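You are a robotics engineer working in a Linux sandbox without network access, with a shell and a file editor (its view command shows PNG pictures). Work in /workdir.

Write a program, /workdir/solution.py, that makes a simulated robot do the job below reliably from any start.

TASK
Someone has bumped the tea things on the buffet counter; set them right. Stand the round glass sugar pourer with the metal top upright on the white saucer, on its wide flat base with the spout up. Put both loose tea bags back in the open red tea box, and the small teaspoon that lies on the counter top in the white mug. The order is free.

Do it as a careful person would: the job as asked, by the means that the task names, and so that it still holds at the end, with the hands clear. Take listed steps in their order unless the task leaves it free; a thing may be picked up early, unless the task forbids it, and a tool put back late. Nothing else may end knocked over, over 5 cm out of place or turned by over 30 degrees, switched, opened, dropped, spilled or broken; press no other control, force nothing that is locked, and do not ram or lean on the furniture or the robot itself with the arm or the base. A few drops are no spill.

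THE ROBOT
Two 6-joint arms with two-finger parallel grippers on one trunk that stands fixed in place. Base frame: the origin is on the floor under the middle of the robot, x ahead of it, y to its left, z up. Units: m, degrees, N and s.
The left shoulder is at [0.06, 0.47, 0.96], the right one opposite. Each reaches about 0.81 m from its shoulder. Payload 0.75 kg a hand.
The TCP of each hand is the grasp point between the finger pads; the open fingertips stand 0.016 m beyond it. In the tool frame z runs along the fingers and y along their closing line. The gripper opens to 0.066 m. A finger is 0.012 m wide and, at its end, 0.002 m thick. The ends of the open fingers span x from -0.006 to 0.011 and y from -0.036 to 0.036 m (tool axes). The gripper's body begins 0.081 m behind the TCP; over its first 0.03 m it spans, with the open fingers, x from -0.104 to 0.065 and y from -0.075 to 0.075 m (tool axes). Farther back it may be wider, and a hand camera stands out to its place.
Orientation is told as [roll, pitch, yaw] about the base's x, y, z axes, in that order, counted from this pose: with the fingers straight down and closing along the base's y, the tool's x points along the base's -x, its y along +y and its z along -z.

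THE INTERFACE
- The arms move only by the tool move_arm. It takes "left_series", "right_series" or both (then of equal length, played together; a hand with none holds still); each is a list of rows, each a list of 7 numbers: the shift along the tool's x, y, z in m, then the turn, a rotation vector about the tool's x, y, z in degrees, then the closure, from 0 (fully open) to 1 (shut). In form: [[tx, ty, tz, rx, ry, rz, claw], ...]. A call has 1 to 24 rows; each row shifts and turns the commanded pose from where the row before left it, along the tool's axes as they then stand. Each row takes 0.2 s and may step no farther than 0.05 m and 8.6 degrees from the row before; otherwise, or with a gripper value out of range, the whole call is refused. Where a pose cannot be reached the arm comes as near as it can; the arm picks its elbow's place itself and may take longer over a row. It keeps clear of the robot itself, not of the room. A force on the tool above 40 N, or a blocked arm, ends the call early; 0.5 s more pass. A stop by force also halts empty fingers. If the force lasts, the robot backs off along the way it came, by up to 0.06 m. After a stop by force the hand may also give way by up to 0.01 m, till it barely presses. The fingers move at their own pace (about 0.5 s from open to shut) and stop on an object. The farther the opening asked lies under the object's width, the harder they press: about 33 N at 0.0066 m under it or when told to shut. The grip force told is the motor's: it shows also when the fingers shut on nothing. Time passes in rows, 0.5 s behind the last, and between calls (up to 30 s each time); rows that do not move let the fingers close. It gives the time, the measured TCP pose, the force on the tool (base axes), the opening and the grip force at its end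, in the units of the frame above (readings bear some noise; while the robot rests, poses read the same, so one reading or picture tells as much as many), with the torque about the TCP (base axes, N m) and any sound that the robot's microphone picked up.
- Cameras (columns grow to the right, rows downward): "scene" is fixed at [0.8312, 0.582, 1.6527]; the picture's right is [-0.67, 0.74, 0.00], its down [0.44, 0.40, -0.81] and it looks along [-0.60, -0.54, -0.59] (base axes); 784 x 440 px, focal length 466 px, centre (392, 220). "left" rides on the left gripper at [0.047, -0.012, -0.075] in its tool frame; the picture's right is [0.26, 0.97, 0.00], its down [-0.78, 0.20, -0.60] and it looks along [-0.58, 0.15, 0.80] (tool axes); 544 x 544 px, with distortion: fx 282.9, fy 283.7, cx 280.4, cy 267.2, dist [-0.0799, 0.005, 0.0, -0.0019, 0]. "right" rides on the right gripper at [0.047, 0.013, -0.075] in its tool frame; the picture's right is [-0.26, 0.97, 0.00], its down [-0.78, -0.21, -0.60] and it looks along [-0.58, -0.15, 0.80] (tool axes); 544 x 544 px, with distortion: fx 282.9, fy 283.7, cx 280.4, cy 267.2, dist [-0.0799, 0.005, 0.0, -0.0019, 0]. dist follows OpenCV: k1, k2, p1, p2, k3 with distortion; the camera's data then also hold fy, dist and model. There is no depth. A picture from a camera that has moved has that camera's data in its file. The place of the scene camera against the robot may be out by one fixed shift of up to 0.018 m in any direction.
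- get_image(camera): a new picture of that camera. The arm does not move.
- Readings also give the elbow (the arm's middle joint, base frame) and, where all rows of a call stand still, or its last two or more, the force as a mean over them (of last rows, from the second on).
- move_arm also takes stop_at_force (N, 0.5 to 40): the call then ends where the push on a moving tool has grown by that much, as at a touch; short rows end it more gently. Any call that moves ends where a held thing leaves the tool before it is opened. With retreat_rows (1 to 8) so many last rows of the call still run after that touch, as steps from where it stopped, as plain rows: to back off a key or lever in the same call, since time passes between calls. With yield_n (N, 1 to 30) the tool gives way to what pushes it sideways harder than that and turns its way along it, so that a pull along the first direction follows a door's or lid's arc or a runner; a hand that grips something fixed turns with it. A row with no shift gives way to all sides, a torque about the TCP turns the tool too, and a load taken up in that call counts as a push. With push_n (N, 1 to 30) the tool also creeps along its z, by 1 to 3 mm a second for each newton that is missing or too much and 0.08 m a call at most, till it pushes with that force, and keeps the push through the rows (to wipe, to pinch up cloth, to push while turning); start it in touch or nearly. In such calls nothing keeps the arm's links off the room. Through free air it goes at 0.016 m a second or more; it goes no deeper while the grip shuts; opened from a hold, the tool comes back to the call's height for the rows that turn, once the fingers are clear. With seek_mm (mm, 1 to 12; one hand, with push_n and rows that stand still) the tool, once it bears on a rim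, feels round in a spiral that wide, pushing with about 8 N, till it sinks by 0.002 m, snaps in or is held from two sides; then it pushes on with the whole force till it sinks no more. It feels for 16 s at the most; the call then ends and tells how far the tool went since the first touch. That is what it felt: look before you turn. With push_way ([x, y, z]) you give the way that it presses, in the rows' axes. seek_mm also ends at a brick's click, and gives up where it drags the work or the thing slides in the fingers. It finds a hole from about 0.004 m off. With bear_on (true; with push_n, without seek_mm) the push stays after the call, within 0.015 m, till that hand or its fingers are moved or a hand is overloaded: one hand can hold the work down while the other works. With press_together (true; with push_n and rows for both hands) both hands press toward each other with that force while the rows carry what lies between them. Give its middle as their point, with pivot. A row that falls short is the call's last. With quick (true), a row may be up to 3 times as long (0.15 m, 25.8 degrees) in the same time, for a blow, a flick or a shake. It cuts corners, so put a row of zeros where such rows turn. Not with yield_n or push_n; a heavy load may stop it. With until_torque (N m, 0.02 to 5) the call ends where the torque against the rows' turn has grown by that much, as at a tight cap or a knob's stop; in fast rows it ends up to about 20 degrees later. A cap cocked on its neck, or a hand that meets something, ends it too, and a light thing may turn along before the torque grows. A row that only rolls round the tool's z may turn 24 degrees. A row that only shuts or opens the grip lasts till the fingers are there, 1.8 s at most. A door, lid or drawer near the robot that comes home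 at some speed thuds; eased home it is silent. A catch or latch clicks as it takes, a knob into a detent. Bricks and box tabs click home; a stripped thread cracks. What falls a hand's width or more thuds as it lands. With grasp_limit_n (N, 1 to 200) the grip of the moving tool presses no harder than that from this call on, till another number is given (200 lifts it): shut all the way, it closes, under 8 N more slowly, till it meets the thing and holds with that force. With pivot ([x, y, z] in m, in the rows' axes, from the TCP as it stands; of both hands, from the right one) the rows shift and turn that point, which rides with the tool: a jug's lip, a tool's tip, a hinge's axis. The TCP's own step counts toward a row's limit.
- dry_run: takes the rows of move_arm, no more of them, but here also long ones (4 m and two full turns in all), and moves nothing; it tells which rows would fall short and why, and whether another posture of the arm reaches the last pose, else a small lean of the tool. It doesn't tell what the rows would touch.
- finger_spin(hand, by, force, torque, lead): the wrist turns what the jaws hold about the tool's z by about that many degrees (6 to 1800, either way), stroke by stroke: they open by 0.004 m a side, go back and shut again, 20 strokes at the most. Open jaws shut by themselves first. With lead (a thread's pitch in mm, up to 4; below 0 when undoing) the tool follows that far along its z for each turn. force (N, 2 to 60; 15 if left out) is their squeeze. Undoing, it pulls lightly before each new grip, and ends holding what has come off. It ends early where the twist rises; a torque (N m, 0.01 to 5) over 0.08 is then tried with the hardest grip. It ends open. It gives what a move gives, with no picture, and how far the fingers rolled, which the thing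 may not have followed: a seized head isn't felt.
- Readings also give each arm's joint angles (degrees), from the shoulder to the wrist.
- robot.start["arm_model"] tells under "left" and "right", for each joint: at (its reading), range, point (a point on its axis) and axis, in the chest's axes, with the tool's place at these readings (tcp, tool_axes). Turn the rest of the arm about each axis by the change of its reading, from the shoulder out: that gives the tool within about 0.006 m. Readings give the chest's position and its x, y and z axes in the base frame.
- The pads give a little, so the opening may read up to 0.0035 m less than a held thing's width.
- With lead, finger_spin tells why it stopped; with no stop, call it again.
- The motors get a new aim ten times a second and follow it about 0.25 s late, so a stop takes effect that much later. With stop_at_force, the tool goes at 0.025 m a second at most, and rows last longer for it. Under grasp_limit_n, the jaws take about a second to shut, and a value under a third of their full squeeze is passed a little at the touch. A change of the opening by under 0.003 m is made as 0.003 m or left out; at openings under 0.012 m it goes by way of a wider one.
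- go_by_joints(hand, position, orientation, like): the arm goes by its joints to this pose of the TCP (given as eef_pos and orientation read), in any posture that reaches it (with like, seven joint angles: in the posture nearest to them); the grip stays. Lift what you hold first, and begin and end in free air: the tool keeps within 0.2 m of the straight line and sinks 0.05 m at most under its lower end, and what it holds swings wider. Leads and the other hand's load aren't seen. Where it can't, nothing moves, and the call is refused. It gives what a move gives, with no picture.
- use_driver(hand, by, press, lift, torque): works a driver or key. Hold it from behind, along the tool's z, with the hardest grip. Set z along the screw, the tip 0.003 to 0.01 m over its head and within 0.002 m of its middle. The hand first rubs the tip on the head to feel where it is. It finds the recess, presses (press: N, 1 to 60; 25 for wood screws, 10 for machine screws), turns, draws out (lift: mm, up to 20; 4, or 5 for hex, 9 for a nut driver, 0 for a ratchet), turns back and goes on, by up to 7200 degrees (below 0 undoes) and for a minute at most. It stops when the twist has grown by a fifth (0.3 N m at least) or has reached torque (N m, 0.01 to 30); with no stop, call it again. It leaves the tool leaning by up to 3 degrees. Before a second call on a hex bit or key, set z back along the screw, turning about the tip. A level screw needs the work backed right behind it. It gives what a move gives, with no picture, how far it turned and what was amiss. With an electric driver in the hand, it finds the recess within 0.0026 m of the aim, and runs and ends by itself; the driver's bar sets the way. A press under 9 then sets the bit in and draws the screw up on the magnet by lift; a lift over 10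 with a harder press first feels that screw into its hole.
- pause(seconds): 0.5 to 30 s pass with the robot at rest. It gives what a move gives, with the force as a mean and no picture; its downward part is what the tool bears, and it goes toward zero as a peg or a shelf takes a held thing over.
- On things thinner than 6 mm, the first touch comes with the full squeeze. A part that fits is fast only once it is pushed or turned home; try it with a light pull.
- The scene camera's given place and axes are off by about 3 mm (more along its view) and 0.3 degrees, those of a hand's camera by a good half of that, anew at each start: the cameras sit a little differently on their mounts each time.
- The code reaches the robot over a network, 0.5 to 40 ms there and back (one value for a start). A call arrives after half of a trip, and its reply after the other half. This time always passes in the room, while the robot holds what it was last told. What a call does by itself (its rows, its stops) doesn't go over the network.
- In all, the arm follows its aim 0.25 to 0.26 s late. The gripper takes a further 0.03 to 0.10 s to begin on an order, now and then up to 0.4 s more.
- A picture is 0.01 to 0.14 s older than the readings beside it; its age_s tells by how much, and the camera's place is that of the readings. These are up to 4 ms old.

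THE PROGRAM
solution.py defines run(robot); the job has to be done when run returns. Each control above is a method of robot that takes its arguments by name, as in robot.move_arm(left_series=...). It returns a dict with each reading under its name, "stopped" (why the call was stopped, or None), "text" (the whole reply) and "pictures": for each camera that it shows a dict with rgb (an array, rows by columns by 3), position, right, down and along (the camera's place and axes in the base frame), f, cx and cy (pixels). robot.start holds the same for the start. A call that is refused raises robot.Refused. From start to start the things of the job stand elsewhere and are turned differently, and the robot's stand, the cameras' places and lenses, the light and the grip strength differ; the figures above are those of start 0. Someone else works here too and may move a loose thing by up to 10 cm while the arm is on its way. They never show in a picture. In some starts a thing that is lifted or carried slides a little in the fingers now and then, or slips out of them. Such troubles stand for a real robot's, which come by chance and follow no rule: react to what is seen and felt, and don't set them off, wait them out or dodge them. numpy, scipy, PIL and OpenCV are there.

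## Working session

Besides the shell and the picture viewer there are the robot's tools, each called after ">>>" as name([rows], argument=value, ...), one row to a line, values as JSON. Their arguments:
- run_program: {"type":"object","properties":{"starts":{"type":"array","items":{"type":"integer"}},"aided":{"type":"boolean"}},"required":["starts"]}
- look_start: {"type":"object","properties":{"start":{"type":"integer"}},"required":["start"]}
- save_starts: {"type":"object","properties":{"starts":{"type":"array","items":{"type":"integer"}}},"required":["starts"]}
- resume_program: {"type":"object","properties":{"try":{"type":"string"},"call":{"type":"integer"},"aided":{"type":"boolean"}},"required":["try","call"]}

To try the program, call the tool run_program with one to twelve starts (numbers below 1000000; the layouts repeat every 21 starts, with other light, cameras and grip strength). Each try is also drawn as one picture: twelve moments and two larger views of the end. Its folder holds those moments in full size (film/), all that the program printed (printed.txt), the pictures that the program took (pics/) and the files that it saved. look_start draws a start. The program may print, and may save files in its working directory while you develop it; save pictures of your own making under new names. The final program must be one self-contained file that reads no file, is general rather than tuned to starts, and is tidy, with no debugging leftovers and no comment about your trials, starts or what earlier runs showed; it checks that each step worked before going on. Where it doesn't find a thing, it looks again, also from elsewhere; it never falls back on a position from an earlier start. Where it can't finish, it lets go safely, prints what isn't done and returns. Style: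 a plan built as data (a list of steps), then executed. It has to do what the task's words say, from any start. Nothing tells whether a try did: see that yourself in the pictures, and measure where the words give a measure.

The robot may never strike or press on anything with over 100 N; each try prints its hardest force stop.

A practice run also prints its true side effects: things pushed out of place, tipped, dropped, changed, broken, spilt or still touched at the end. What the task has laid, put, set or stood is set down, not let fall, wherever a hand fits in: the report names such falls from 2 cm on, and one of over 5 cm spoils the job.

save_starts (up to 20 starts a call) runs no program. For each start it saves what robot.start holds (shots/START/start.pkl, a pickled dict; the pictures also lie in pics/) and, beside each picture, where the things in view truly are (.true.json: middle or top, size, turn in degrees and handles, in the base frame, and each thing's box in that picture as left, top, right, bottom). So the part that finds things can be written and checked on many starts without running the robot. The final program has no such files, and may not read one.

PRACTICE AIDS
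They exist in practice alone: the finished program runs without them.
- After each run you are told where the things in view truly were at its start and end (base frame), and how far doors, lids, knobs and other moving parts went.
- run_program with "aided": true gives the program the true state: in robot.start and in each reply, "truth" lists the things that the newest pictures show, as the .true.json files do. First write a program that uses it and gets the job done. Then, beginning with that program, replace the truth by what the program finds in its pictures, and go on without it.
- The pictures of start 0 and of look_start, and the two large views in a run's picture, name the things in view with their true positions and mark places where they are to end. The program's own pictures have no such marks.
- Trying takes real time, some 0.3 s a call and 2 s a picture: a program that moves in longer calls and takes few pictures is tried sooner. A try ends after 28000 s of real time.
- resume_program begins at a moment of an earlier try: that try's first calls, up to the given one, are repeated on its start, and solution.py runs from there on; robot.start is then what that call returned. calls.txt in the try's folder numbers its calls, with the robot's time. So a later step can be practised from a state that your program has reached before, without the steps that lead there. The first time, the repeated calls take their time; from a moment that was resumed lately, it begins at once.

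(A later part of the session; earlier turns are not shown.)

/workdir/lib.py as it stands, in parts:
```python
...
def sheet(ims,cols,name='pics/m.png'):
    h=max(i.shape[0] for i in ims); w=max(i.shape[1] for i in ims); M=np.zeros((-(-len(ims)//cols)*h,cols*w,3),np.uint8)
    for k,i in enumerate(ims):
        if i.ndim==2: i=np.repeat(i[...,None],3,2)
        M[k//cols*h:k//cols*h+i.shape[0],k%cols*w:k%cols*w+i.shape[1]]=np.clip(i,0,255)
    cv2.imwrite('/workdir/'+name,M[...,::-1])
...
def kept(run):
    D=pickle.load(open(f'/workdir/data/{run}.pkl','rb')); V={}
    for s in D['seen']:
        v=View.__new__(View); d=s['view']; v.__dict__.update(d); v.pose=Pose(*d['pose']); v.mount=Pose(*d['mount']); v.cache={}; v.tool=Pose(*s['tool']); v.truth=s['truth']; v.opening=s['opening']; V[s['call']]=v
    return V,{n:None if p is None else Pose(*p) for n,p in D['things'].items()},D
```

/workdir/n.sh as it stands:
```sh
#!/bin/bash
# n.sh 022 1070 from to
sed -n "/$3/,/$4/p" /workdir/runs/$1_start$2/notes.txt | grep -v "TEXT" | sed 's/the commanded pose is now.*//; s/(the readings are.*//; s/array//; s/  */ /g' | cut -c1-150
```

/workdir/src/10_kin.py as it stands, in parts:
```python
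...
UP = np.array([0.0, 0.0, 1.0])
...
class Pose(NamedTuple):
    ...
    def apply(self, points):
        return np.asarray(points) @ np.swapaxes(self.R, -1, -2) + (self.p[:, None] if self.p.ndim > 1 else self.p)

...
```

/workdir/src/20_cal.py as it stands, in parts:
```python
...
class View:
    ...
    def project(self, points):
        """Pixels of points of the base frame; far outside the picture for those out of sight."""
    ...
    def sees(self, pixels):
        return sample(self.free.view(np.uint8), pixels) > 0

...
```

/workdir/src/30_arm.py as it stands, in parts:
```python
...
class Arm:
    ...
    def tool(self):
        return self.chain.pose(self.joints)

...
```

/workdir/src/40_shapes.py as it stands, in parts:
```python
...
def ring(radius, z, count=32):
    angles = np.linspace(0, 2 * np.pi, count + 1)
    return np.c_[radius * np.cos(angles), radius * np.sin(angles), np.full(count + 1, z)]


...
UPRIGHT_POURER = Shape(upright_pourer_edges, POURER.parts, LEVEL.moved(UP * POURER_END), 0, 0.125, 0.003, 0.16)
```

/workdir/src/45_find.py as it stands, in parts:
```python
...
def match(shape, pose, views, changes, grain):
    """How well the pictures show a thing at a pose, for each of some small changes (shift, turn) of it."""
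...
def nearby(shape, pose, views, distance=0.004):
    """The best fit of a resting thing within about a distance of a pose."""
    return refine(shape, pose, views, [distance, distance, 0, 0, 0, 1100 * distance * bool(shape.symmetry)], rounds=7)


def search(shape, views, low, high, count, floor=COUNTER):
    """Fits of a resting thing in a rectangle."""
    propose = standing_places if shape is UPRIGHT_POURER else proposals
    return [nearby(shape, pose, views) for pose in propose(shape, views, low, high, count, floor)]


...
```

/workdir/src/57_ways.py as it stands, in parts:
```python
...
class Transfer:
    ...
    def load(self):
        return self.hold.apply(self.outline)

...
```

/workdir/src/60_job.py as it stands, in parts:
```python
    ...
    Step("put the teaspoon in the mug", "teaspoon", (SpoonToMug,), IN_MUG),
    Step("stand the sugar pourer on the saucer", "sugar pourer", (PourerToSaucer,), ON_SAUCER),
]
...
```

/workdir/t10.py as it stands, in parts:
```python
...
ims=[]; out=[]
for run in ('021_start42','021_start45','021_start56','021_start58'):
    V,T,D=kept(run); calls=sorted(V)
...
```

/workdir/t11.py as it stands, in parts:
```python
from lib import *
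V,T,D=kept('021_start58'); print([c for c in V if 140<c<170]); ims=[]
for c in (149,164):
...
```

```bash
cd /workdir && cat lib.py keep.py im.py rd.py ed.py rp.py mock.py dsum.py
```

```text
import glob,pickle,json,sys,time
for _f in sorted(glob.glob('/workdir/src/*.py')): exec(compile(open(_f).read(),_f,'exec'))
np.set_printoptions(precision=4,suppress=True,linewidth=160)
CH={'left':Chain([0.06,0.47,0.96]),'right':Chain([0.06,-0.47,0.96])}
def load(n):
    DD=pickle.load(open(f'/workdir/data/{n}.pkl','rb')); V=[]
    for d in DD["views"]:
        v=View.__new__(View); v.__dict__.update(d); v.pose=Pose(*d['pose']); v.mount=Pose(*d['mount']); v.cache={}; V.append(v)
    T={}
    for t in DD["truth"]: T.setdefault(t['name'],[]).append(t)
    return V,T,DD
def sheet(ims,cols,name='pics/m.png'):
    h=max(i.shape[0] for i in ims); w=max(i.shape[1] for i in ims); M=np.zeros((-(-len(ims)//cols)*h,cols*w,3),np.uint8)
    for k,i in enumerate(ims):
        if i.ndim==2: i=np.repeat(i[...,None],3,2)
        M[k//cols*h:k//cols*h+i.shape[0],k%cols*w:k%cols*w+i.shape[1]]=np.clip(i,0,255)
    cv2.imwrite('/workdir/'+name,M[...,::-1])
def centre_of(name,t):
    c=np.array(t['centre'])
    return c+rot_z(t['yaw'])@[-0.019,0,0] if name=='mug' else c
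def draw(v,shape,pose,im=None,col=(0,255,0),zoom=1):
    im=v.rgb.copy() if im is None else im
    for e in shape.edges(pose.local(v.pose.p)):
        for p in v.project(pose.apply(elements(e.line,0.005)[0])): cv2.circle(im,tuple(np.round((p+.5)*zoom-.5).astype(int).tolist()),0 if zoom<2 else 1,col,-1)
    return im
def note(*a): pass
def kept(run):
    D=pickle.load(open(f'/workdir/data/{run}.pkl','rb')); V={}
    for s in D['seen']:
        v=View.__new__(View); d=s['view']; v.__dict__.update(d); v.pose=Pose(*d['pose']); v.mount=Pose(*d['mount']); v.cache={}; v.tool=Pose(*s['tool']); v.truth=s['truth']; v.opening=s['opening']; V[s['call']]=v
    return V,{n:None if p is None else Pose(*p) for n,p in D['things'].items()},D
"""keep.py RUN..: replay and store the close views with calibrated poses -> data/RUN.pkl"""
import sys,pickle,rp,numpy as np
for run in sys.argv[1:]:
    S,job,log=rp.replay(run); out=[]
    for v,tool,op,call in job.seen:
        d={k:x for k,x in v.__dict__.items() if k!='cache'}; d['pose']=tuple(v.pose); d['mount']=tuple(v.mount)
        out.append(dict(view=d,tool=tuple(tool),opening=op,call=call,truth=log[call][2].get('truth')))
    pickle.dump(dict(seen=out,things={n:None if t.pose is None else tuple(t.pose) for n,t in job.world.things.items()},corner=tuple(job.world.corner),clutter=job.world.clutter),open(f'data/{run}.pkl','wb'))
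"""im.py RUN from to [scale]: sheet of the recorded pictures"""
import sys,glob,cv2,numpy as np,re
run,a,b=sys.argv[1],int(sys.argv[2]),int(sys.argv[3]); sc=float(sys.argv[4]) if len(sys.argv)>4 else .6
F=sorted((int(re.search(r'im_(\d+)_',f)[1]),f) for f in glob.glob(f'/workdir/runs/{run}/im_*')); ims=[]
for c,f in F:
    if a<=c<=b:
        im=cv2.resize(cv2.imdecode(np.fromfile(f,np.uint8),1),(int(544*sc),)*2,interpolation=cv2.INTER_AREA); cv2.putText(im,str(c),(5,22),0,.7,(0,255,0),2); ims.append(im)
cols=min(len(ims),int(1700/544/sc)); ims+=[ims[0]*0]*(-len(ims)%cols)
cv2.imwrite('/workdir/pics/m.png',np.vstack([np.hstack(ims[k:k+cols]) for k in range(0,len(ims),cols)])[...,::-1])
"""rd.py RUN side from to: readings"""
from lib import *
log=pickle.load(open(f'runs/{sys.argv[1]}/log.pkl','rb')); s=sys.argv[2]
for i in range(int(sys.argv[3]),int(sys.argv[4])+1):
    n,k,r=log[i]
    if s+'_eef_pos' not in r: continue
    T=[(t['name'][:6],t['centre'],t.get('tilt')) for t in r.get('truth') or [] if t['name'] in sys.argv[5:]]
    print(i,len(k.get(s+'_series',[])),'t%.0f'%r['time'],np.round(r[s+'_eef_pos'],3),np.delete(r[s+'_joint angles'],2).round().astype(int),np.round(r[s+'_contact_force']).astype(int),r[s+'_gripper_width'],'STOP' if r['stopped'] else '',*T)
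def sub(f,a,b):
    f='/workdir/src/'+f+'.py' if not f.endswith('.py') else f
    s=open(f).read(); assert s.count(a)==1,(f,a,s.count(a)); open(f,'w').write(s.replace(a,b))
def between(f,a,b,new):
    f='/workdir/src/'+f+'.py' if not f.endswith('.py') else f
    s=open(f).read(); assert s.count(a)==1,(f,a,s.count(a)); i=s.index(a); j=s.index(b,i+1) if b else len(s); open(f,'w').write(s[:i]+new+s[j:])
"""replay helper: S,job=replay(run); job.seen = [(view,tool,opening,call)]"""
import sys,pickle,numpy as np,mock,runpy,os,cv2
np.set_printoptions(precision=4,suppress=True,linewidth=200)
def replay(run,upto=10**6,file=None):
    S=runpy.run_path(file or (f'/workdir/runs/{run}/solution.py' if os.path.exists(f'/workdir/runs/{run}/solution.py') else '/workdir/solution.py')); S=S['run'].__globals__
    jobs=[]; J=S['Job']; oi=J.__init__
    def init(s,r): jobs.append(s); s.seen=[]; s.robot=r; oi(s,r)
    J.__init__=init; ol=J.look
    def look(s,a,*x,**k): v=ol(s,a,*x,**k); s.seen.append((v,a.tool,a.opening,len(s.robot.log)-1)); return v
    J.look=look
    S['NOSAVE']=True; log=mock.load(run); os.makedirs('/tmp/mock%d'%os.getpid(),exist_ok=True); os.chdir('/tmp/mock%d'%os.getpid())
    try: S['run'](mock.Mock(S,log,upto,False))
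    except mock.Stop: pass
    finally: os.chdir('/workdir')
    return S,jobs[0],log
def overlay(v,shape,pose,col=(0,255,0),im=None):
    im=v.rgb.copy() if im is None else im
    for e in shape.edges(pose.local(v.pose.p)):
        cv2.polylines(im,[v.project(pose.apply(e.line)).round().astype(np.int32)],False,col,1)
    return im
def sheet(ims,cols,scale=1):
    ims=[cv2.resize(i,None,fx=scale,fy=scale,interpolation=cv2.INTER_AREA) for i in ims]; ims+=[ims[0]*0]*(-len(ims)%cols)
    cv2.imwrite('/workdir/pics/m.png',np.vstack([np.hstack(ims[k:k+cols]) for k in range(0,len(ims),cols)])[...,::-1])
"""mock.py RUN [upto]: replays a recorded run through solution.py (first `upto` calls), then goes on kinematically."""
import sys,pickle,copy,os,runpy,numpy as np
from scipy.spatial.transform import Rotation
class Stop(BaseException): pass
def load(run):
    import cv2
    log=pickle.load(open(f'/workdir/runs/{run}/log.pkl','rb'))
    for n,k,r in log:
        for p in (r.get('pictures') or {}).values():
            if isinstance(p['rgb'],str): p['rgb']=cv2.imdecode(np.fromfile(f'/workdir/runs/{run}/'+p['rgb'],np.uint8),1)
    return log
class Mock:
    class Refused(Exception): pass
    def __init__(s,S,log,upto,kinematic=True):
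        s.S=S; s.log=log; s.start=log[0][2]; s.i=0; s.upto=min(upto,len(log)-1); s.last=s.start; s.kinematic=kinematic; s.cmd={}
        s.ch={h:S['Chain']([0.06,y,0.96]) for h,y in (('left',.47),('right',-.47))}
    def pose(s,h,r=None):
        r=r or s.last; return s.S['Pose'](np.array(r[h+'_eef_pos']),Rotation.from_euler('xyz',r[h+'_orientation'],degrees=True).as_matrix()@s.S['DOWNWARD'])
    def put(s,h,P):
        r=dict(s.last); q=s.ch[h].solve(P); r['stopped']=None; r['text']=''; s.cmd[h]=P
        if q[2]<0: print('MOCK unreachable'); return r
        A=s.S['Arm'].__new__(s.S['Arm']); A.chain=s.ch[h]; m,w=A.dead_band(q); sg=np.array([1,1,1,1,1,1] if s.start['arm_model'][h]['axis'][0][2]>0 else [-1,1,1,-1,1,-1]); q=np.clip(np.delete(r[h+'_joint angles'],2)*sg,q+m-w,q+m+w); P=s.ch[h].pose(q)
        r[h+'_eef_pos']=P.p; r[h+'_orientation']=Rotation.from_matrix(P.R@s.S['DOWNWARD']).as_euler('xyz',degrees=True); r[h+'_joint angles']=list(np.insert(q*sg,2,0)); s.last=r; return r
    def __getattr__(s,n):
        def f(**k):
            if s.i<s.upto and s.log[s.i+1][0]==n:
                s.i+=1; r=s.log[s.i][2]
                if 'left_eef_pos' in r: s.last=r
                return r
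            if s.upto: print('MOCK replay ends at',s.i,n); s.upto=0
            if not s.kinematic: raise Stop()
            if n=='get_image':
                h=k['camera']; p=dict(s.start['pictures'][h])
                if h!='scene':
                    V=s.S['View'](p).pose; V=s.pose(h)@s.pose(h,s.start).inverse()@V
                    p.update(position=V.p,right=V.R[:,0],down=V.R[:,1],along=V.R[:,2])
                return dict(pictures={h:p},text='',truth=s.start.get('truth'))
            if n=='go_by_joints': return s.put(k['hand'],s.S['Pose'](np.array(k['position']),Rotation.from_euler('xyz',k['orientation'],degrees=True).as_matrix()@s.S['DOWNWARD']))
            r=s.last
            for h in('left','right'):
                if h+'_series' in k:
                    P=s.cmd.get(h) or s.pose(h); assert 0<len(k[h+'_series'])<=24
                    for w in k[h+'_series']:
                        assert np.linalg.norm(w[:3])<=.05 and np.linalg.norm(w[3:6])<=8.6 and 0<=w[6]<=1,w
                        P=P@s.S['Pose'](np.array(w[:3]),s.S['turn'](np.radians(w[3:6]))); r=s.put(h,P)
                    r[h+'_gripper_width']=0.066*(1-w[6])
            return r
        return f
def replay(run,upto=10**6,kinematic=True,file='/workdir/solution.py'):
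    S=runpy.run_path(file); S=S['run'].__globals__
    S['NOSAVE']=True; log=load(run); os.makedirs('/tmp/mock',exist_ok=True); os.chdir('/tmp/mock')
    try: S['run'](Mock(S,log,upto,kinematic))
    except Stop: pass
    finally: os.chdir('/workdir')
    return S
if __name__=='__main__':
    try: replay(sys.argv[1],int(sys.argv[2]) if len(sys.argv)>2 else 10**6,len(sys.argv)<4)
    finally: print(open('/tmp/mock/notes.txt').read()[-3000:])
import sys,re
for f in sys.argv[1:]:
    out=''
    for l in open(f):
        w=l.replace('[',' ').replace(']',' ').replace(',',' ').split()
        if not w: continue
        if w[0]=='==': out+='\n'+w[1]+' '+w[2]+':'
        elif w[0]=='plan':
            if float(w[3])<40: out+=' '+w[1][0]+{'BagToBox':'B','BagToBoxByItsEnds':'E','SpoonToMug':'S','PourerToSaucer':'P'}[w[2]]+('*' if w[-1]!='0' else '')+w[3]
        elif w[0]=='release': out+=' r'+w[1]+('(%d)'%(float(w[4])*1000) if len(w)>8 else '')+'e'+w[-1]+' |'
        elif w[0]=='swing': out+=' sw%.1f el%d'%(float(w[1]),min(map(int,w[-6:])))
        elif w[0]!='FAULT' or 'grip' not in l: out+=' <'+l.strip()[:60]+'>'
    print(out)
```

```bash
cd /workdir && ls runs/022_start1058 | head -20; cp -r src src_old4; export OMP_NUM_THREADS=1 OPENBLAS_NUM_THREADS=1; (python keep.py 022_start1058 022_start1070 022_start1055 >/dev/null 2>&1 &  python keep.py 022_start1064 022_start1059 > /dev/null 2>&1; wait); ls -la data | grep 022
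```

```text
calls.txt
film
film.png
im_104_right.bin
im_107_right.bin
im_109_right.bin
im_10_left.bin
im_113_right.bin
im_116_right.bin
im_119_right.bin
im_12_left.bin
im_134_right.bin
im_136_right.bin
im_142_right.bin
im_145_right.bin
im_149_right.bin
im_14_left.bin
im_154_left.bin
im_156_left.bin
im_158_left.bin
Still running in the background as job /tmp/bash_jobs.1000/8a80cf574b94 (pid 3588).
```

```bash
cd /workdir && ls -la data | grep 022; cat > w1.py <<'E'
from lib import *
ims=[]
for run in ['021_start42','021_start45','021_start56','021_start58','022_start1055','022_start1058','022_start1059','022_start1064','022_start1070']:
    V,P,D=kept(run)
    L=[(c,v) for c,v in V.items() if .05<v.opening<.058 and any(t['name']=='sugar pourer' and t['centre'][2]>.97 and np.linalg.norm(np.array(t['centre'])-v.tool.p)<.1 for t in v.truth or [])]
    for c,v in L[:2]:
        t=[t for t in v.truth if t['name']=='sugar pourer'][0]
        im=cv2.resize(v.rgb,None,fx=.55,fy=.55,interpolation=cv2.INTER_AREA); cv2.putText(im,f"{run[9:]} {c} t{t.get('tilt')}",(5,20),0,.6,(0,255,0),2); ims.append(im)
print(t)
sheet(ims,6)
E
python w1.py
```

```text
-rw-r--r--  1 agent agent  87346226 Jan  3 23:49 022_start1055.pkl
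-rw-r--r--  1 agent agent  67169694 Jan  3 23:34 022_start1058.pkl
-rw-r--r--  1 agent agent 145507319 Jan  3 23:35 022_start1064.pkl
-rw-r--r--  1 agent agent 145508143 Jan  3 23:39 022_start1070.pklTraceback (most recent call last):
  File "/workdir/w1.py", line 4, in <module>
    V,P,D=kept(run)
          ~~~~^^^^^
  File "/workdir/lib.py", line 28, in kept
    D=pickle.load(open(f'/workdir/data/{run}.pkl','rb')); V={}
                  ~~~~^^^^^^^^^^^^^^^^^^^^^^^^^^^^^^^^^
FileNotFoundError: [Errno 2] No such file or directory: '/workdir/data/022_start1059.pkl'
```

View /workdir/pics/m.png

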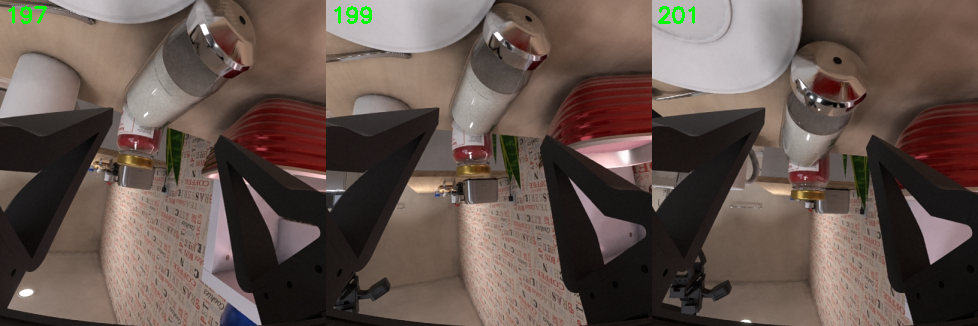

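```bash
cd /workdir && sed -i "s/,'022_start1059'//" w1.py && python w1.py; tail -qn1 runs/022*/notes.txt
```

```text
{'name': 'sugar pourer', 'centre': [0.487, -0.012, 0.999], 'size': [0.068, 0.068, 0.135], 'yaw': -76.0, 'tilt': 7, 'foot_top_z': [0.927, 1.071]}
rss 732 cpu 346
rss 651 cpu 250
rss 666 cpu 309
rss 699 cpu 324
rss 729 cpu 678
rss 713 cpu 358
```

View /workdir/pics/m.png

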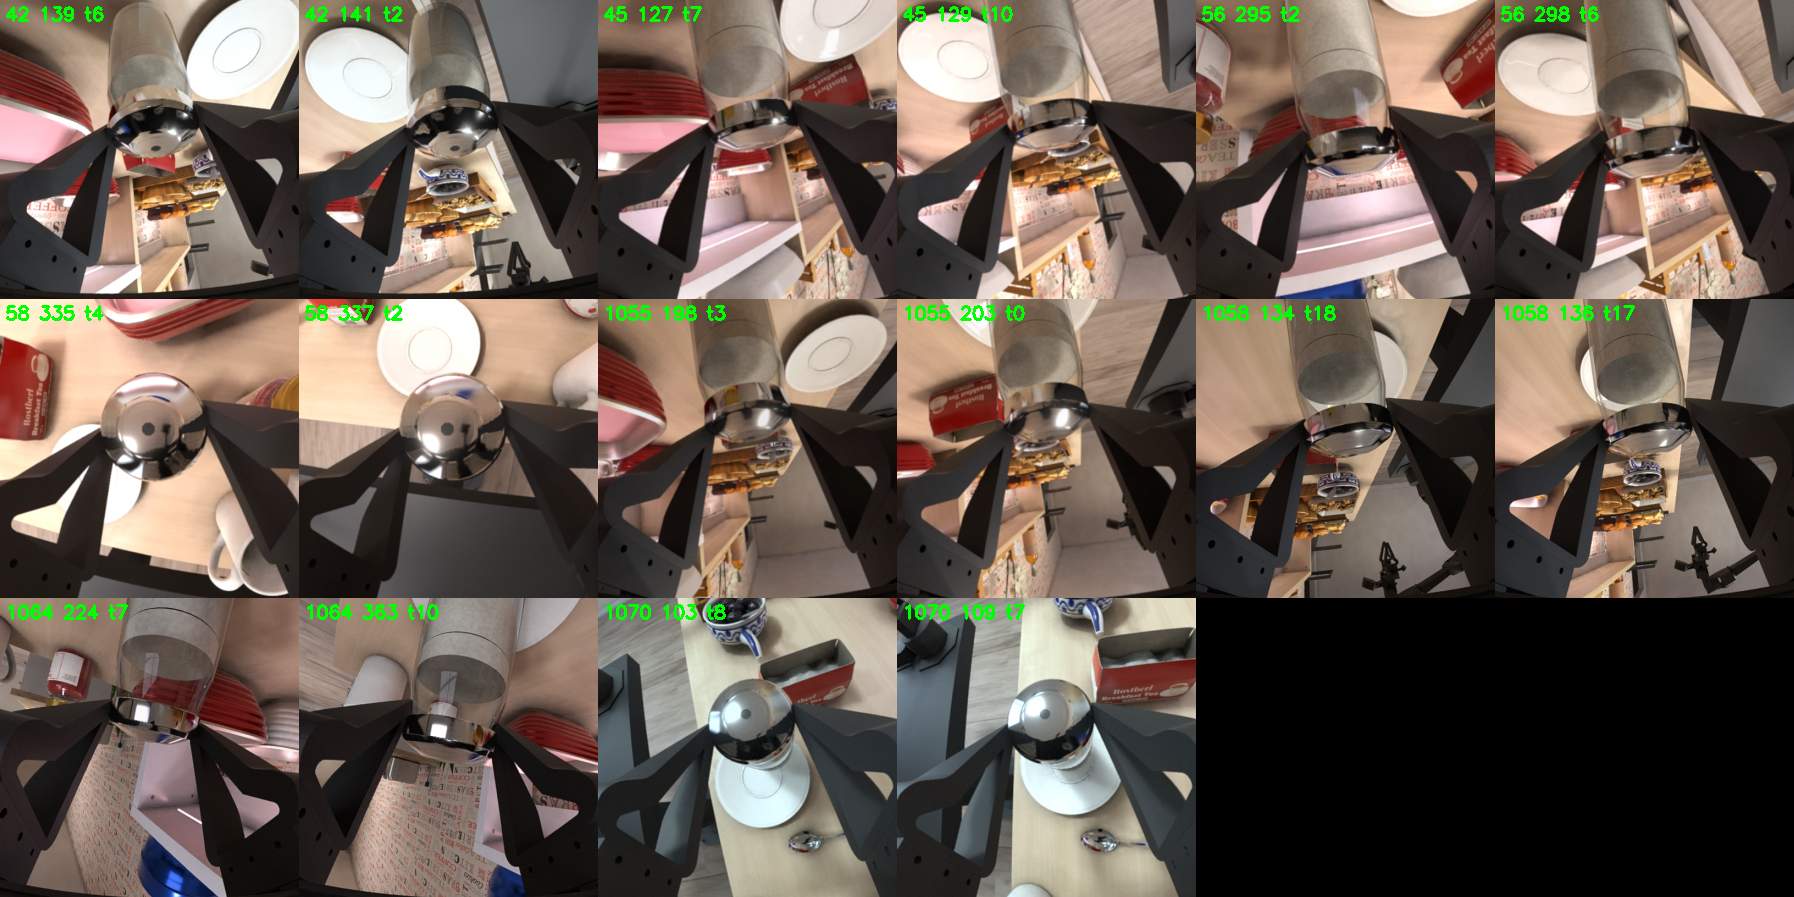

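```bash
cd /workdir && for d in runs/020_start2[39] runs/021_* runs/022_*; do echo "== $d"; python - $d <<'E'
import sys,re,numpy as np
s=None
for l in open(sys.argv[1]+'/notes.txt'):
    m=re.search(r'find (saucer|sugar pourer) (\S+) \(array\(\[(.*?)\]',l)
    if m:
        p=np.array(eval(m[3]))
        if m[1]=='saucer': s=p
        elif p[2]>.97: print(' ',m[2],((p-s)[:2]*1000).round(),end='')
    if re.search(r'after off target.* (6|7)\d\.\] tilt \d\b',l): print(' |true',l.split('target')[1].split('call')[0],'|',end='')
print()
E
done
```

```text
== runs/020_start23
 |true  [-9.  2. 74.] tilt 0  |
== runs/020_start29
 |true  [ 4.  2. 74.] tilt 0  |
== runs/021_start42
 |true  [ 5.  9. 74.] tilt 0  |
== runs/021_start45
 |true  [-9. -2. 76.] tilt 4  |
== runs/021_start56
 |true  [ 84. -67.  67.] tilt 0  | |true  [ 2.  2. 74.] tilt 0  |
== runs/021_start58
 |true  [ 3. -4. 74.] tilt 0  |
== runs/022_start1055
  2.21 [ 1. -1.] |true  [ 1.  1. 64.] tilt 0  |  1.91 [1. 1.]
== runs/022_start1058
  1.7 [ 1. -9.] |true  [  4. -16.  67.] tilt 7  |  1.64 [  3. -10.]
== runs/022_start1059
  1.83 [ 0. -1.] |true  [ 0.  0. 64.] tilt 0  |  1.8 [ 0. -1.]
== runs/022_start1064
  1.84 [-8.  5.] |true  [-7.  4. 64.] tilt 0  |  1.76 [-7.  6.]
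== runs/022_start1067
  1.97 [-1. -6.] |true  [ 1. -3. 64.] tilt 0  |  1.75 [ 1. -2.]
== runs/022_start1070
  1.99 [0. 6.] |true  [ 0. 11. 66.] tilt 4  |  1.74 [2. 7.]  1.76 [2. 7.]  1.79 [2. 7.]  1.71 [2. 7.]  1.74 [2. 6.]
```

```bash
cd /workdir && cat > w2.py <<'E'
from lib import *
def lean_of(pose,views,grain=.0015):
    turns=np.radians(np.pad(np.mgrid[-18:19:1.5,-18:19:1.5].reshape(2,-1).T,((0,0),(0,1))))
    shifts=0.055*(UP-Rotation.from_rotvec(turns).apply(UP))
    s=match(UPRIGHT_POURER,pose,views,np.c_[shifts,turns],grain)
    return np.degrees(turns[s.argmax()][:2]).round(1),round(s.max(),3),round(s[len(s)//2],3)
for run in ['021_start42','021_start45','021_start56','021_start58','022_start1055','022_start1058','022_start1064','022_start1070']:
    V,P,D=kept(run); cs=sorted(V)
    last=[V[c] for c in cs[-14:]]
    t=[t for v in last for t in v.truth if t['name']=='sugar pourer'][0]
    p=nearby(UPRIGHT_POURER,P['sugar pourer'],last).pose
    t0=time.time(); r=lean_of(p,last)
    print(run,'true',t['tilt'],r,round(time.time()-t0,1))
    o=[]
    for v in last:
        if v.sees(v.project(p.apply(np.r_[ring(.03,-.06),ring(.03,.06)]))).mean()>.9:
            o.append(round(float(np.linalg.norm(lean_of(nearby(UPRIGHT_POURER,p,[v]).pose,[v])[0]))))
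    print('   single',o)
E
python w2.py
```

```text
021_start42 true 0 (array([ 3., -3.]), np.float64(0.264), np.float64(0.257)) 0.1
   single [0, 0, 2, 2, 19, 17]
021_start45 true 4 (array([-1.5,  1.5]), np.float64(0.232), np.float64(0.218)) 0.1
   single [3, 3, 4, 2]
021_start56 true 0 (array([0., 0.]), np.float64(0.231), np.float64(0.231)) 0.1
   single [3, 2, 5, 2, 0, 8]
021_start58 true 0 (array([0., 0.]), np.float64(0.229), np.float64(0.229)) 0.1
   single [0, 7, 2, 3, 5]
022_start1055 true 0 (array([-3.,  0.]), np.float64(0.249), np.float64(0.235)) 0.1
   single [5, 3, 0, 16]
022_start1058 true 7 (array([-6. , -1.5]), np.float64(0.242), np.float64(0.201)) 0.1
   single [11, 7, 7, 7, 4, 8]
022_start1064 true 0 (array([ 0., -3.]), np.float64(0.23), np.float64(0.217)) 0.1
   single [2, 4, 3, 2, 2, 2, 4]
022_start1070 true 4 (array([4.5, 0. ]), np.float64(0.223), np.float64(0.213)) 0.1
   single [2, 2, 18, 2, 3, 4]
```

```bash
cd /workdir && grep -h STOPPED runs/02[12]*/notes.txt | sed 's/call [0-9]*//; s/[0-9.]\+/N/g' | sort | uniq -c | cut -c1-330; ./n.sh 022 1064 "^stand" "rss" | grep -v "find \(mug\|tea box\|first\|second\|teasp\)" | head -70
```

```text
      5   STOPPED  stopped in row N (left hand): the force on the tool passed its limit at N N (the readings are from after the stop); the commanded pose is now the measured one
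      3   STOPPED  stopped in row N (left hand): the held thing left the tool; the commanded pose is now the measured one
      1   STOPPED  stopped in row N (right hand): the force on the tool passed its limit at N N (the readings are from after the stop); the commanded pose is now the measured one
      4   STOPPED  stopped in row N (right hand): the held thing left the tool; the commanded pose is now the measured one
stand the sugar pourer on the saucer 196
 plan right PourerToSaucer 39.0 [ 0.043 -21.79 -28.236 0.003 -24.455 0. ] 0
 plan left PourerToSaucer 23.0 [ 0.043 59.842 3.606 0.008 8.791 180. ] 0
 plan right PourerToSaucer 39.0 [ 0.043 -21.79 -28.236 0.003 -24.455 0. ] 1
 plan left PourerToSaucer 23.0 [ 0.043 59.842 3.606 0.008 8.791 180. ] 1
 find sugar pourer 1.98 (([ 0.543, -0.035, 0.931]), 92) [0.0122 1.5018]
 plan right PourerToSaucer 41.9 [ 0.043 -22.46 -31.097 0.003 -4.183 0. ] 0
 plan left PourerToSaucer 27.7 [ 0.043 39.343 -7.192 0.003 -40.356 180. ] 0
 find sugar pourer 1.73 (([ 0.542, -0.036, 0.931]), 93) [0.0014 0.8046]
 confirm sugar pourer 0.2415 [0.0045 2.6926]
 down [0.1 0.5 0.4] [-3.2 2.4 5.4] 47
 shut 0.0541 5.7 [ 1. 1.3 -1.6]
 swing 4.6979 [ 0.028 -0.003 0.0063 -50.4736 29.8307] elbow [47, 45, 45, 45, 46, 46]
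 lifted true-expected [ 1. 7. -23.] tilt 1 op 0.0531
 release 0.9 [-74.601 -47.477] el 82
 viewpoint 11.4422 [-0.015 -0.0211 0.0112 8.0306 2.7619 2.9997]
 STOPPED call 211 stopped in row 4 (left hand): the force on the tool passed its limit at 40 N 
 STOPPED call 212 stopped in row 5 (left hand): the force on the tool passed its limit at 40 N 
 STOPPED call 213 stopped in row 5 (left hand): the force on the tool passed its limit at 40 N 
TROUBLE the left arm stopped: stopped in row 5 (left hand): the force on the tool passed its limit at 40 N 
 free place [0.5872 0.063 0.9675] [ 0.5395 -0.0297 0.9675] [0.1043 2.9338]
 STOPPED call 215 stopped in row 5 (left hand): the force on the tool passed its limit at 40 N 
 STOPPED call 216 stopped in row 6 (left hand): the force on the tool passed its limit at 40 N 
 set [ 1.9 -2.5 16.7] 0.0533 [15. -7.2 14. ]
 set true-expected [ -4. 17. -14.] tilt 7 op 0.0533
FAULT the left arm stopped: stopped in row 5 (left hand): the force on the tool passed its limit at 40 N 
 find saucer 2.78 (([0.437, 0.028, 0.9 ]), 0) [0.0057 0. ]
 find sugar pourer 2.18 (([0.579, 0.079, 0.968]), -2) [0.0181 0. ]
 spoon in mug 0.1377
 spoon in mug 0.1938
stand the sugar pourer on the saucer 264
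 plan left PourerToSaucer 1.7 [ 0.047 -44.978 0.517 0.013 -38.172 0. ] 0
 find sugar pourer 2.34 (([0.58 , 0.079, 0.968]), -2) [0.0004 0. ]
 confirm sugar pourer 0.3005 [0.0015 0. ]
 down [ 0.1 0. -1.5] [ 5.8 -3.1 6.4] 62
 shut 0.0573 6.0 [ 0.3 -0.6 -4.5]
 swing 0.8595 [ 0.008 -0.0082 -0.0055 -43.5594 -0.6541] elbow [62, 61, 60, 58, 57, 55]
 STOPPED call 278 stopped in row 4 (left hand): the held thing left the tool; 
TROUBLE the left arm stopped: stopped in row 4 (left hand): the held thing left the tool; 
 free place [0.5783 0.0643 0.9675] [0.5713 0.0738 0.9675] [0.0118 2.2726]
 set [ 2.4 -1.8 10.2] 0.0533 [ 16. -12.1 12.7]
 set true-expected [ 1. 5. -10.] tilt 0 op 0.0533
FAULT the left arm stopped: stopped in row 4 (left hand): the held thing left the tool; 
 find saucer 2.83 (([0.438, 0.028, 0.9 ]), 0) [0.0002 0. ]
 find sugar pourer 2.13 (([0.58 , 0.063, 0.967]), -2) [0.0022 0. ]
 spoon in mug 0.1831
put the teaspoon in the mug 325
 plan right SpoonToMug 11.2 [ -0.025 6.399 8.608 0.018 180. ] 0
 plan left SpoonToMug 24.8 [ -0.005 29.069 13.536 0.028 180. ] 0
 confirm teaspoon 0.2211 [0.0012 0.0779]
 down [0.6 0.3 1.3] [18. 25.3 2. ] 56
 shut 0.0062 29.1 [ 0.5 -0.3 0.6]
 escape [-0.0101 0.0003 0.002 ] 3.9557 4.3359
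 lifted true-expected [1. 4. 8.] tilt 5 op 0.0062
 release 4.9 [ 0.01 0.007 0.016 -188.404 -22.138 -2.969] el 108
 above true-expected [-4. 6. 2.] tilt 67 op 0.0062
 confirm mug out of sight
 set [-0.2 -0.1 -0.3] 0.0062 [0.3 2.4 5.5]
 set true-expected [-4. 7. 2.] tilt 67 op 0.0062
 check view [-0.23 0.02 0.97] 0.19 1.0
 spoon in mug 0.7218
 after off target [17. 0. 67.] tilt 60 call 345
stand the sugar pourer on the saucer 346
 plan left PourerToSaucer 1.9 [ 0.047 -47.895 0.018 0.013 -37.404 0. ] 0
 find sugar pourer 2.3 (([0.58 , 0.063, 0.967]), -2) [0.0005 0. ]
 confirm sugar pourer 0.2782 [0.0008 0. ]
 down [-0.9 -0.1 0.6] [ 22.2 -18. 4. ] 62
 shut 0.0538 7.4 [-0.6 0.5 1. ]
 swing 0.8614 [ 0.0081 -0.009 0.0044 -45.0737 -0.4995] elbow [63, 62, 60, 59, 57, 55]
 lifted true-expected [ 1. 5. -0.] tilt 4 op 0.0536
```

```bash
cd /workdir && ./n.sh 022 1067 "^put the first" "rss" | grep -E "^put|^stand|plan|release|free place|FAULT" | cut -c1-120 | head -70
```

```text
put the first tea bag in the tea box 35
 plan left BagToBox 18.1 [0.001 5.987 0.096 0.066 0. ] 0
 plan left BagToBoxByItsEnds 26.2 [ 0.002 11.572 0.214 0.066 0. ] 0
 plan right BagToBox 368.6 [ 0.016 44.886 -3.974 0.062 180. ] 0
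 plan right BagToBoxByItsEnds 216.7 [ 0.002 44.577 3.993 0.066 180. ] 0
 plan left BagToBox 18.1 [0.001 5.987 0.096 0.066 0. ] 3
 plan left BagToBoxByItsEnds 26.2 [ 0.002 11.572 0.214 0.066 0. ] 3
 plan right BagToBox 368.6 [ 0.016 44.886 -3.974 0.062 180. ] 3
 plan right BagToBoxByItsEnds 216.7 [ 0.002 44.577 3.993 0.066 180. ] 3
 release 42.2 [ -0.029 -0.002 0.03 139.97 48.927 -43.725] el 62
 free place [0.4846 0.1605 0.903 ] [0.465 0.1716 0.903 ] [0.0225 6.8015]
FAULT the first tea bag needs another grip
put the first tea bag in the tea box 89
 plan left BagToBox 24.3 [ 0.003 14.47 0.212 0.066 0. ] 0
 plan left BagToBoxByItsEnds 33.5 [ 0.002 15.865 2.67 0.066 0. ] 0
 plan right BagToBox 388.2 [ 0.016 44.886 -3.974 0.062 180. ] 0
 plan right BagToBoxByItsEnds 228.9 [ 0.002 44.983 3.996 0.066 180. ] 0
 plan left BagToBox 24.3 [ 0.003 14.47 0.212 0.066 0. ] 3
 plan left BagToBoxByItsEnds 33.5 [ 0.002 15.865 2.67 0.066 0. ] 3
 plan right BagToBox 388.2 [ 0.016 44.886 -3.974 0.062 180. ] 3
 plan right BagToBoxByItsEnds 228.9 [ 0.002 44.983 3.996 0.066 180. ] 3
 release 39.8 [ -0.028 -0.002 0.018 -40.033 -69.73 44.858] el 60
 free place [0.4888 0.1645 0.903 ] [0.4859 0.1672 0.903 ] [0.004 5.6302]
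FAULT the first tea bag needs another grip
put the second tea bag in the tea box 143
 plan left BagToBox 39.0 [ -0.016 -44.984 -4. 0.066 0. ] 0
 plan left BagToBoxByItsEnds 26.4 [ 0.002 26.924 -0.043 0.066 0. ] 0
 plan right BagToBox 403.2 [ -0.016 -44.992 -3.997 0.066 0. ] 0
 plan right BagToBoxByItsEnds 583.2 [ 0.001 44.985 -3.99 0.066 180. ] 0
 plan left BagToBox 39.0 [ -0.016 -44.984 -4. 0.066 0. ] 3
 plan left BagToBoxByItsEnds 26.4 [ 0.002 26.924 -0.043 0.066 0. ] 3
 plan right BagToBox 403.2 [ -0.016 -44.992 -3.997 0.066 0. ] 3
 plan right BagToBoxByItsEnds 583.2 [ 0.001 44.985 -3.99 0.066 180. ] 3
 release 41.9 [ -0.03 0.006 0.01 40.038 -61.695 -44.467] el 45
 free place [0.4854 0.2479 0.903 ] [0.4811 0.2742 0.903 ] [ 0.0267 58.249 ]
FAULT the second tea bag needs another grip
put the second tea bag in the tea box 197
 plan left BagToBox 26.8 [ 0.007 19.095 -3.739 0.066 180. ] 0
 plan left BagToBoxByItsEnds 32.3 [ 0.002 23.443 0.125 0.066 0. ] 0
 plan right BagToBox 706.4 [ 0.016 -3.605 -3.99 0.06 0. ] 0
 plan right BagToBoxByItsEnds 343.5 [ 0.002 44.993 -3.738 0.066 180. ] 0
 plan left BagToBox 26.8 [ 0.007 19.095 -3.739 0.066 180. ] 3
 plan left BagToBoxByItsEnds 32.3 [ 0.002 24.451 0.164 0.066 0. ] 3
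 plan right BagToBox 706.4 [ 0.016 -3.605 -3.99 0.06 0. ] 3
 plan right BagToBoxByItsEnds 343.4 [ 0.002 44.988 -3.495 0.066 180. ] 3
 plan left BagToBox 22.5 [ 0.014 31.75 -0.744 0.065 0. ] 0
 plan left BagToBoxByItsEnds 32.3 [ 0.001 22.187 0.149 0.066 0. ] 0
 plan right BagToBox 703.1 [ 0.016 -5.6 -3.995 0.063 0. ] 0
 plan right BagToBoxByItsEnds 342.6 [ 0.002 44.995 -3.867 0.066 180. ] 0
 plan left BagToBox 99.4 [ 0.004 13.374 -3.993 0.05 0. ] 0
 plan left BagToBoxByItsEnds 32.5 [ 0.002 30.751 0.074 0.066 0. ] 0
 plan right BagToBox 738.4 [ 0.001 -42.85 -3.941 0.05 180. ] 0
 plan right BagToBoxByItsEnds 439.2 [ 0.002 44.988 -3.995 0.066 180. ] 0
 release 34.3 [ -0.03 -0.009 0.003 -53.663 -72.087 44.645] el 53
 free place [0.486 0.2499 0.903 ] [0.4932 0.2706 0.903 ] [ 0.0219 22.2258]
FAULT the second tea bag needs another grip
put the teaspoon in the mug 264
 plan right SpoonToMug 4.4 [ -0.045 12.864 3.305 0.03 180. ] 0
 release 2.4 [ -0.003 0.014 0.004 131.942 -22.304 -1.227] el 89
stand the sugar pourer on the saucer 288
 plan right PourerToSaucer 10.6 [ 0.045 -24.212 -37.269 0.005 36.952 0. ] 0
 plan left PourerToSaucer 96.2 [ 0.056 33.922 -47.997 0.003 53.798 180. ] 0
 release 0.9 [ 66.737 -51.95 ] el 64
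put the first tea bag in the tea box 318
 plan left BagToBox 19.6 [ 0.015 26.186 3.537 0.059 0. ] 0
 plan left BagToBoxByItsEnds 39.5 [ -0.002 14.333 2.443 0.066 180. ] 0
 plan right BagToBox 448.6 [ 0.016 44.764 -4. 0.063 180. ] 0
 plan right BagToBoxByItsEnds 265.6 [ 0.001 44.964 3.989 0.066 180. ] 0
 plan left BagToBox 14.7 [ 0.012 24.464 3.622 0.065 0. ] 1
 plan left BagToBoxByItsEnds 39.5 [ -0.002 14.333 2.443 0.066 180. ] 1
```

```bash
cd /workdir && ls shots/17/pics; python - <<'E'
import cv2
im=cv2.imread('/workdir/shots/17/pics/000_scene.png'); cv2.imwrite('/workdir/pics/m.png',cv2.resize(im[100:400,150:650],None,fx=2,fy=2,interpolation=cv2.INTER_CUBIC))
import json,glob
for t in json.load(open(glob.glob('/workdir/shots/17/pics/*scene*true.json')[0])):
    print(t['name'],t.get('centre'),t.get('yaw')) if isinstance(t,dict) else print(t)
E
```

```text
000_left.json
000_left.png
000_left.true.json
000_right.json
000_right.png
000_right.true.json
000_scene.json
000_scene.png
000_scene.true.json
time_s
things
```

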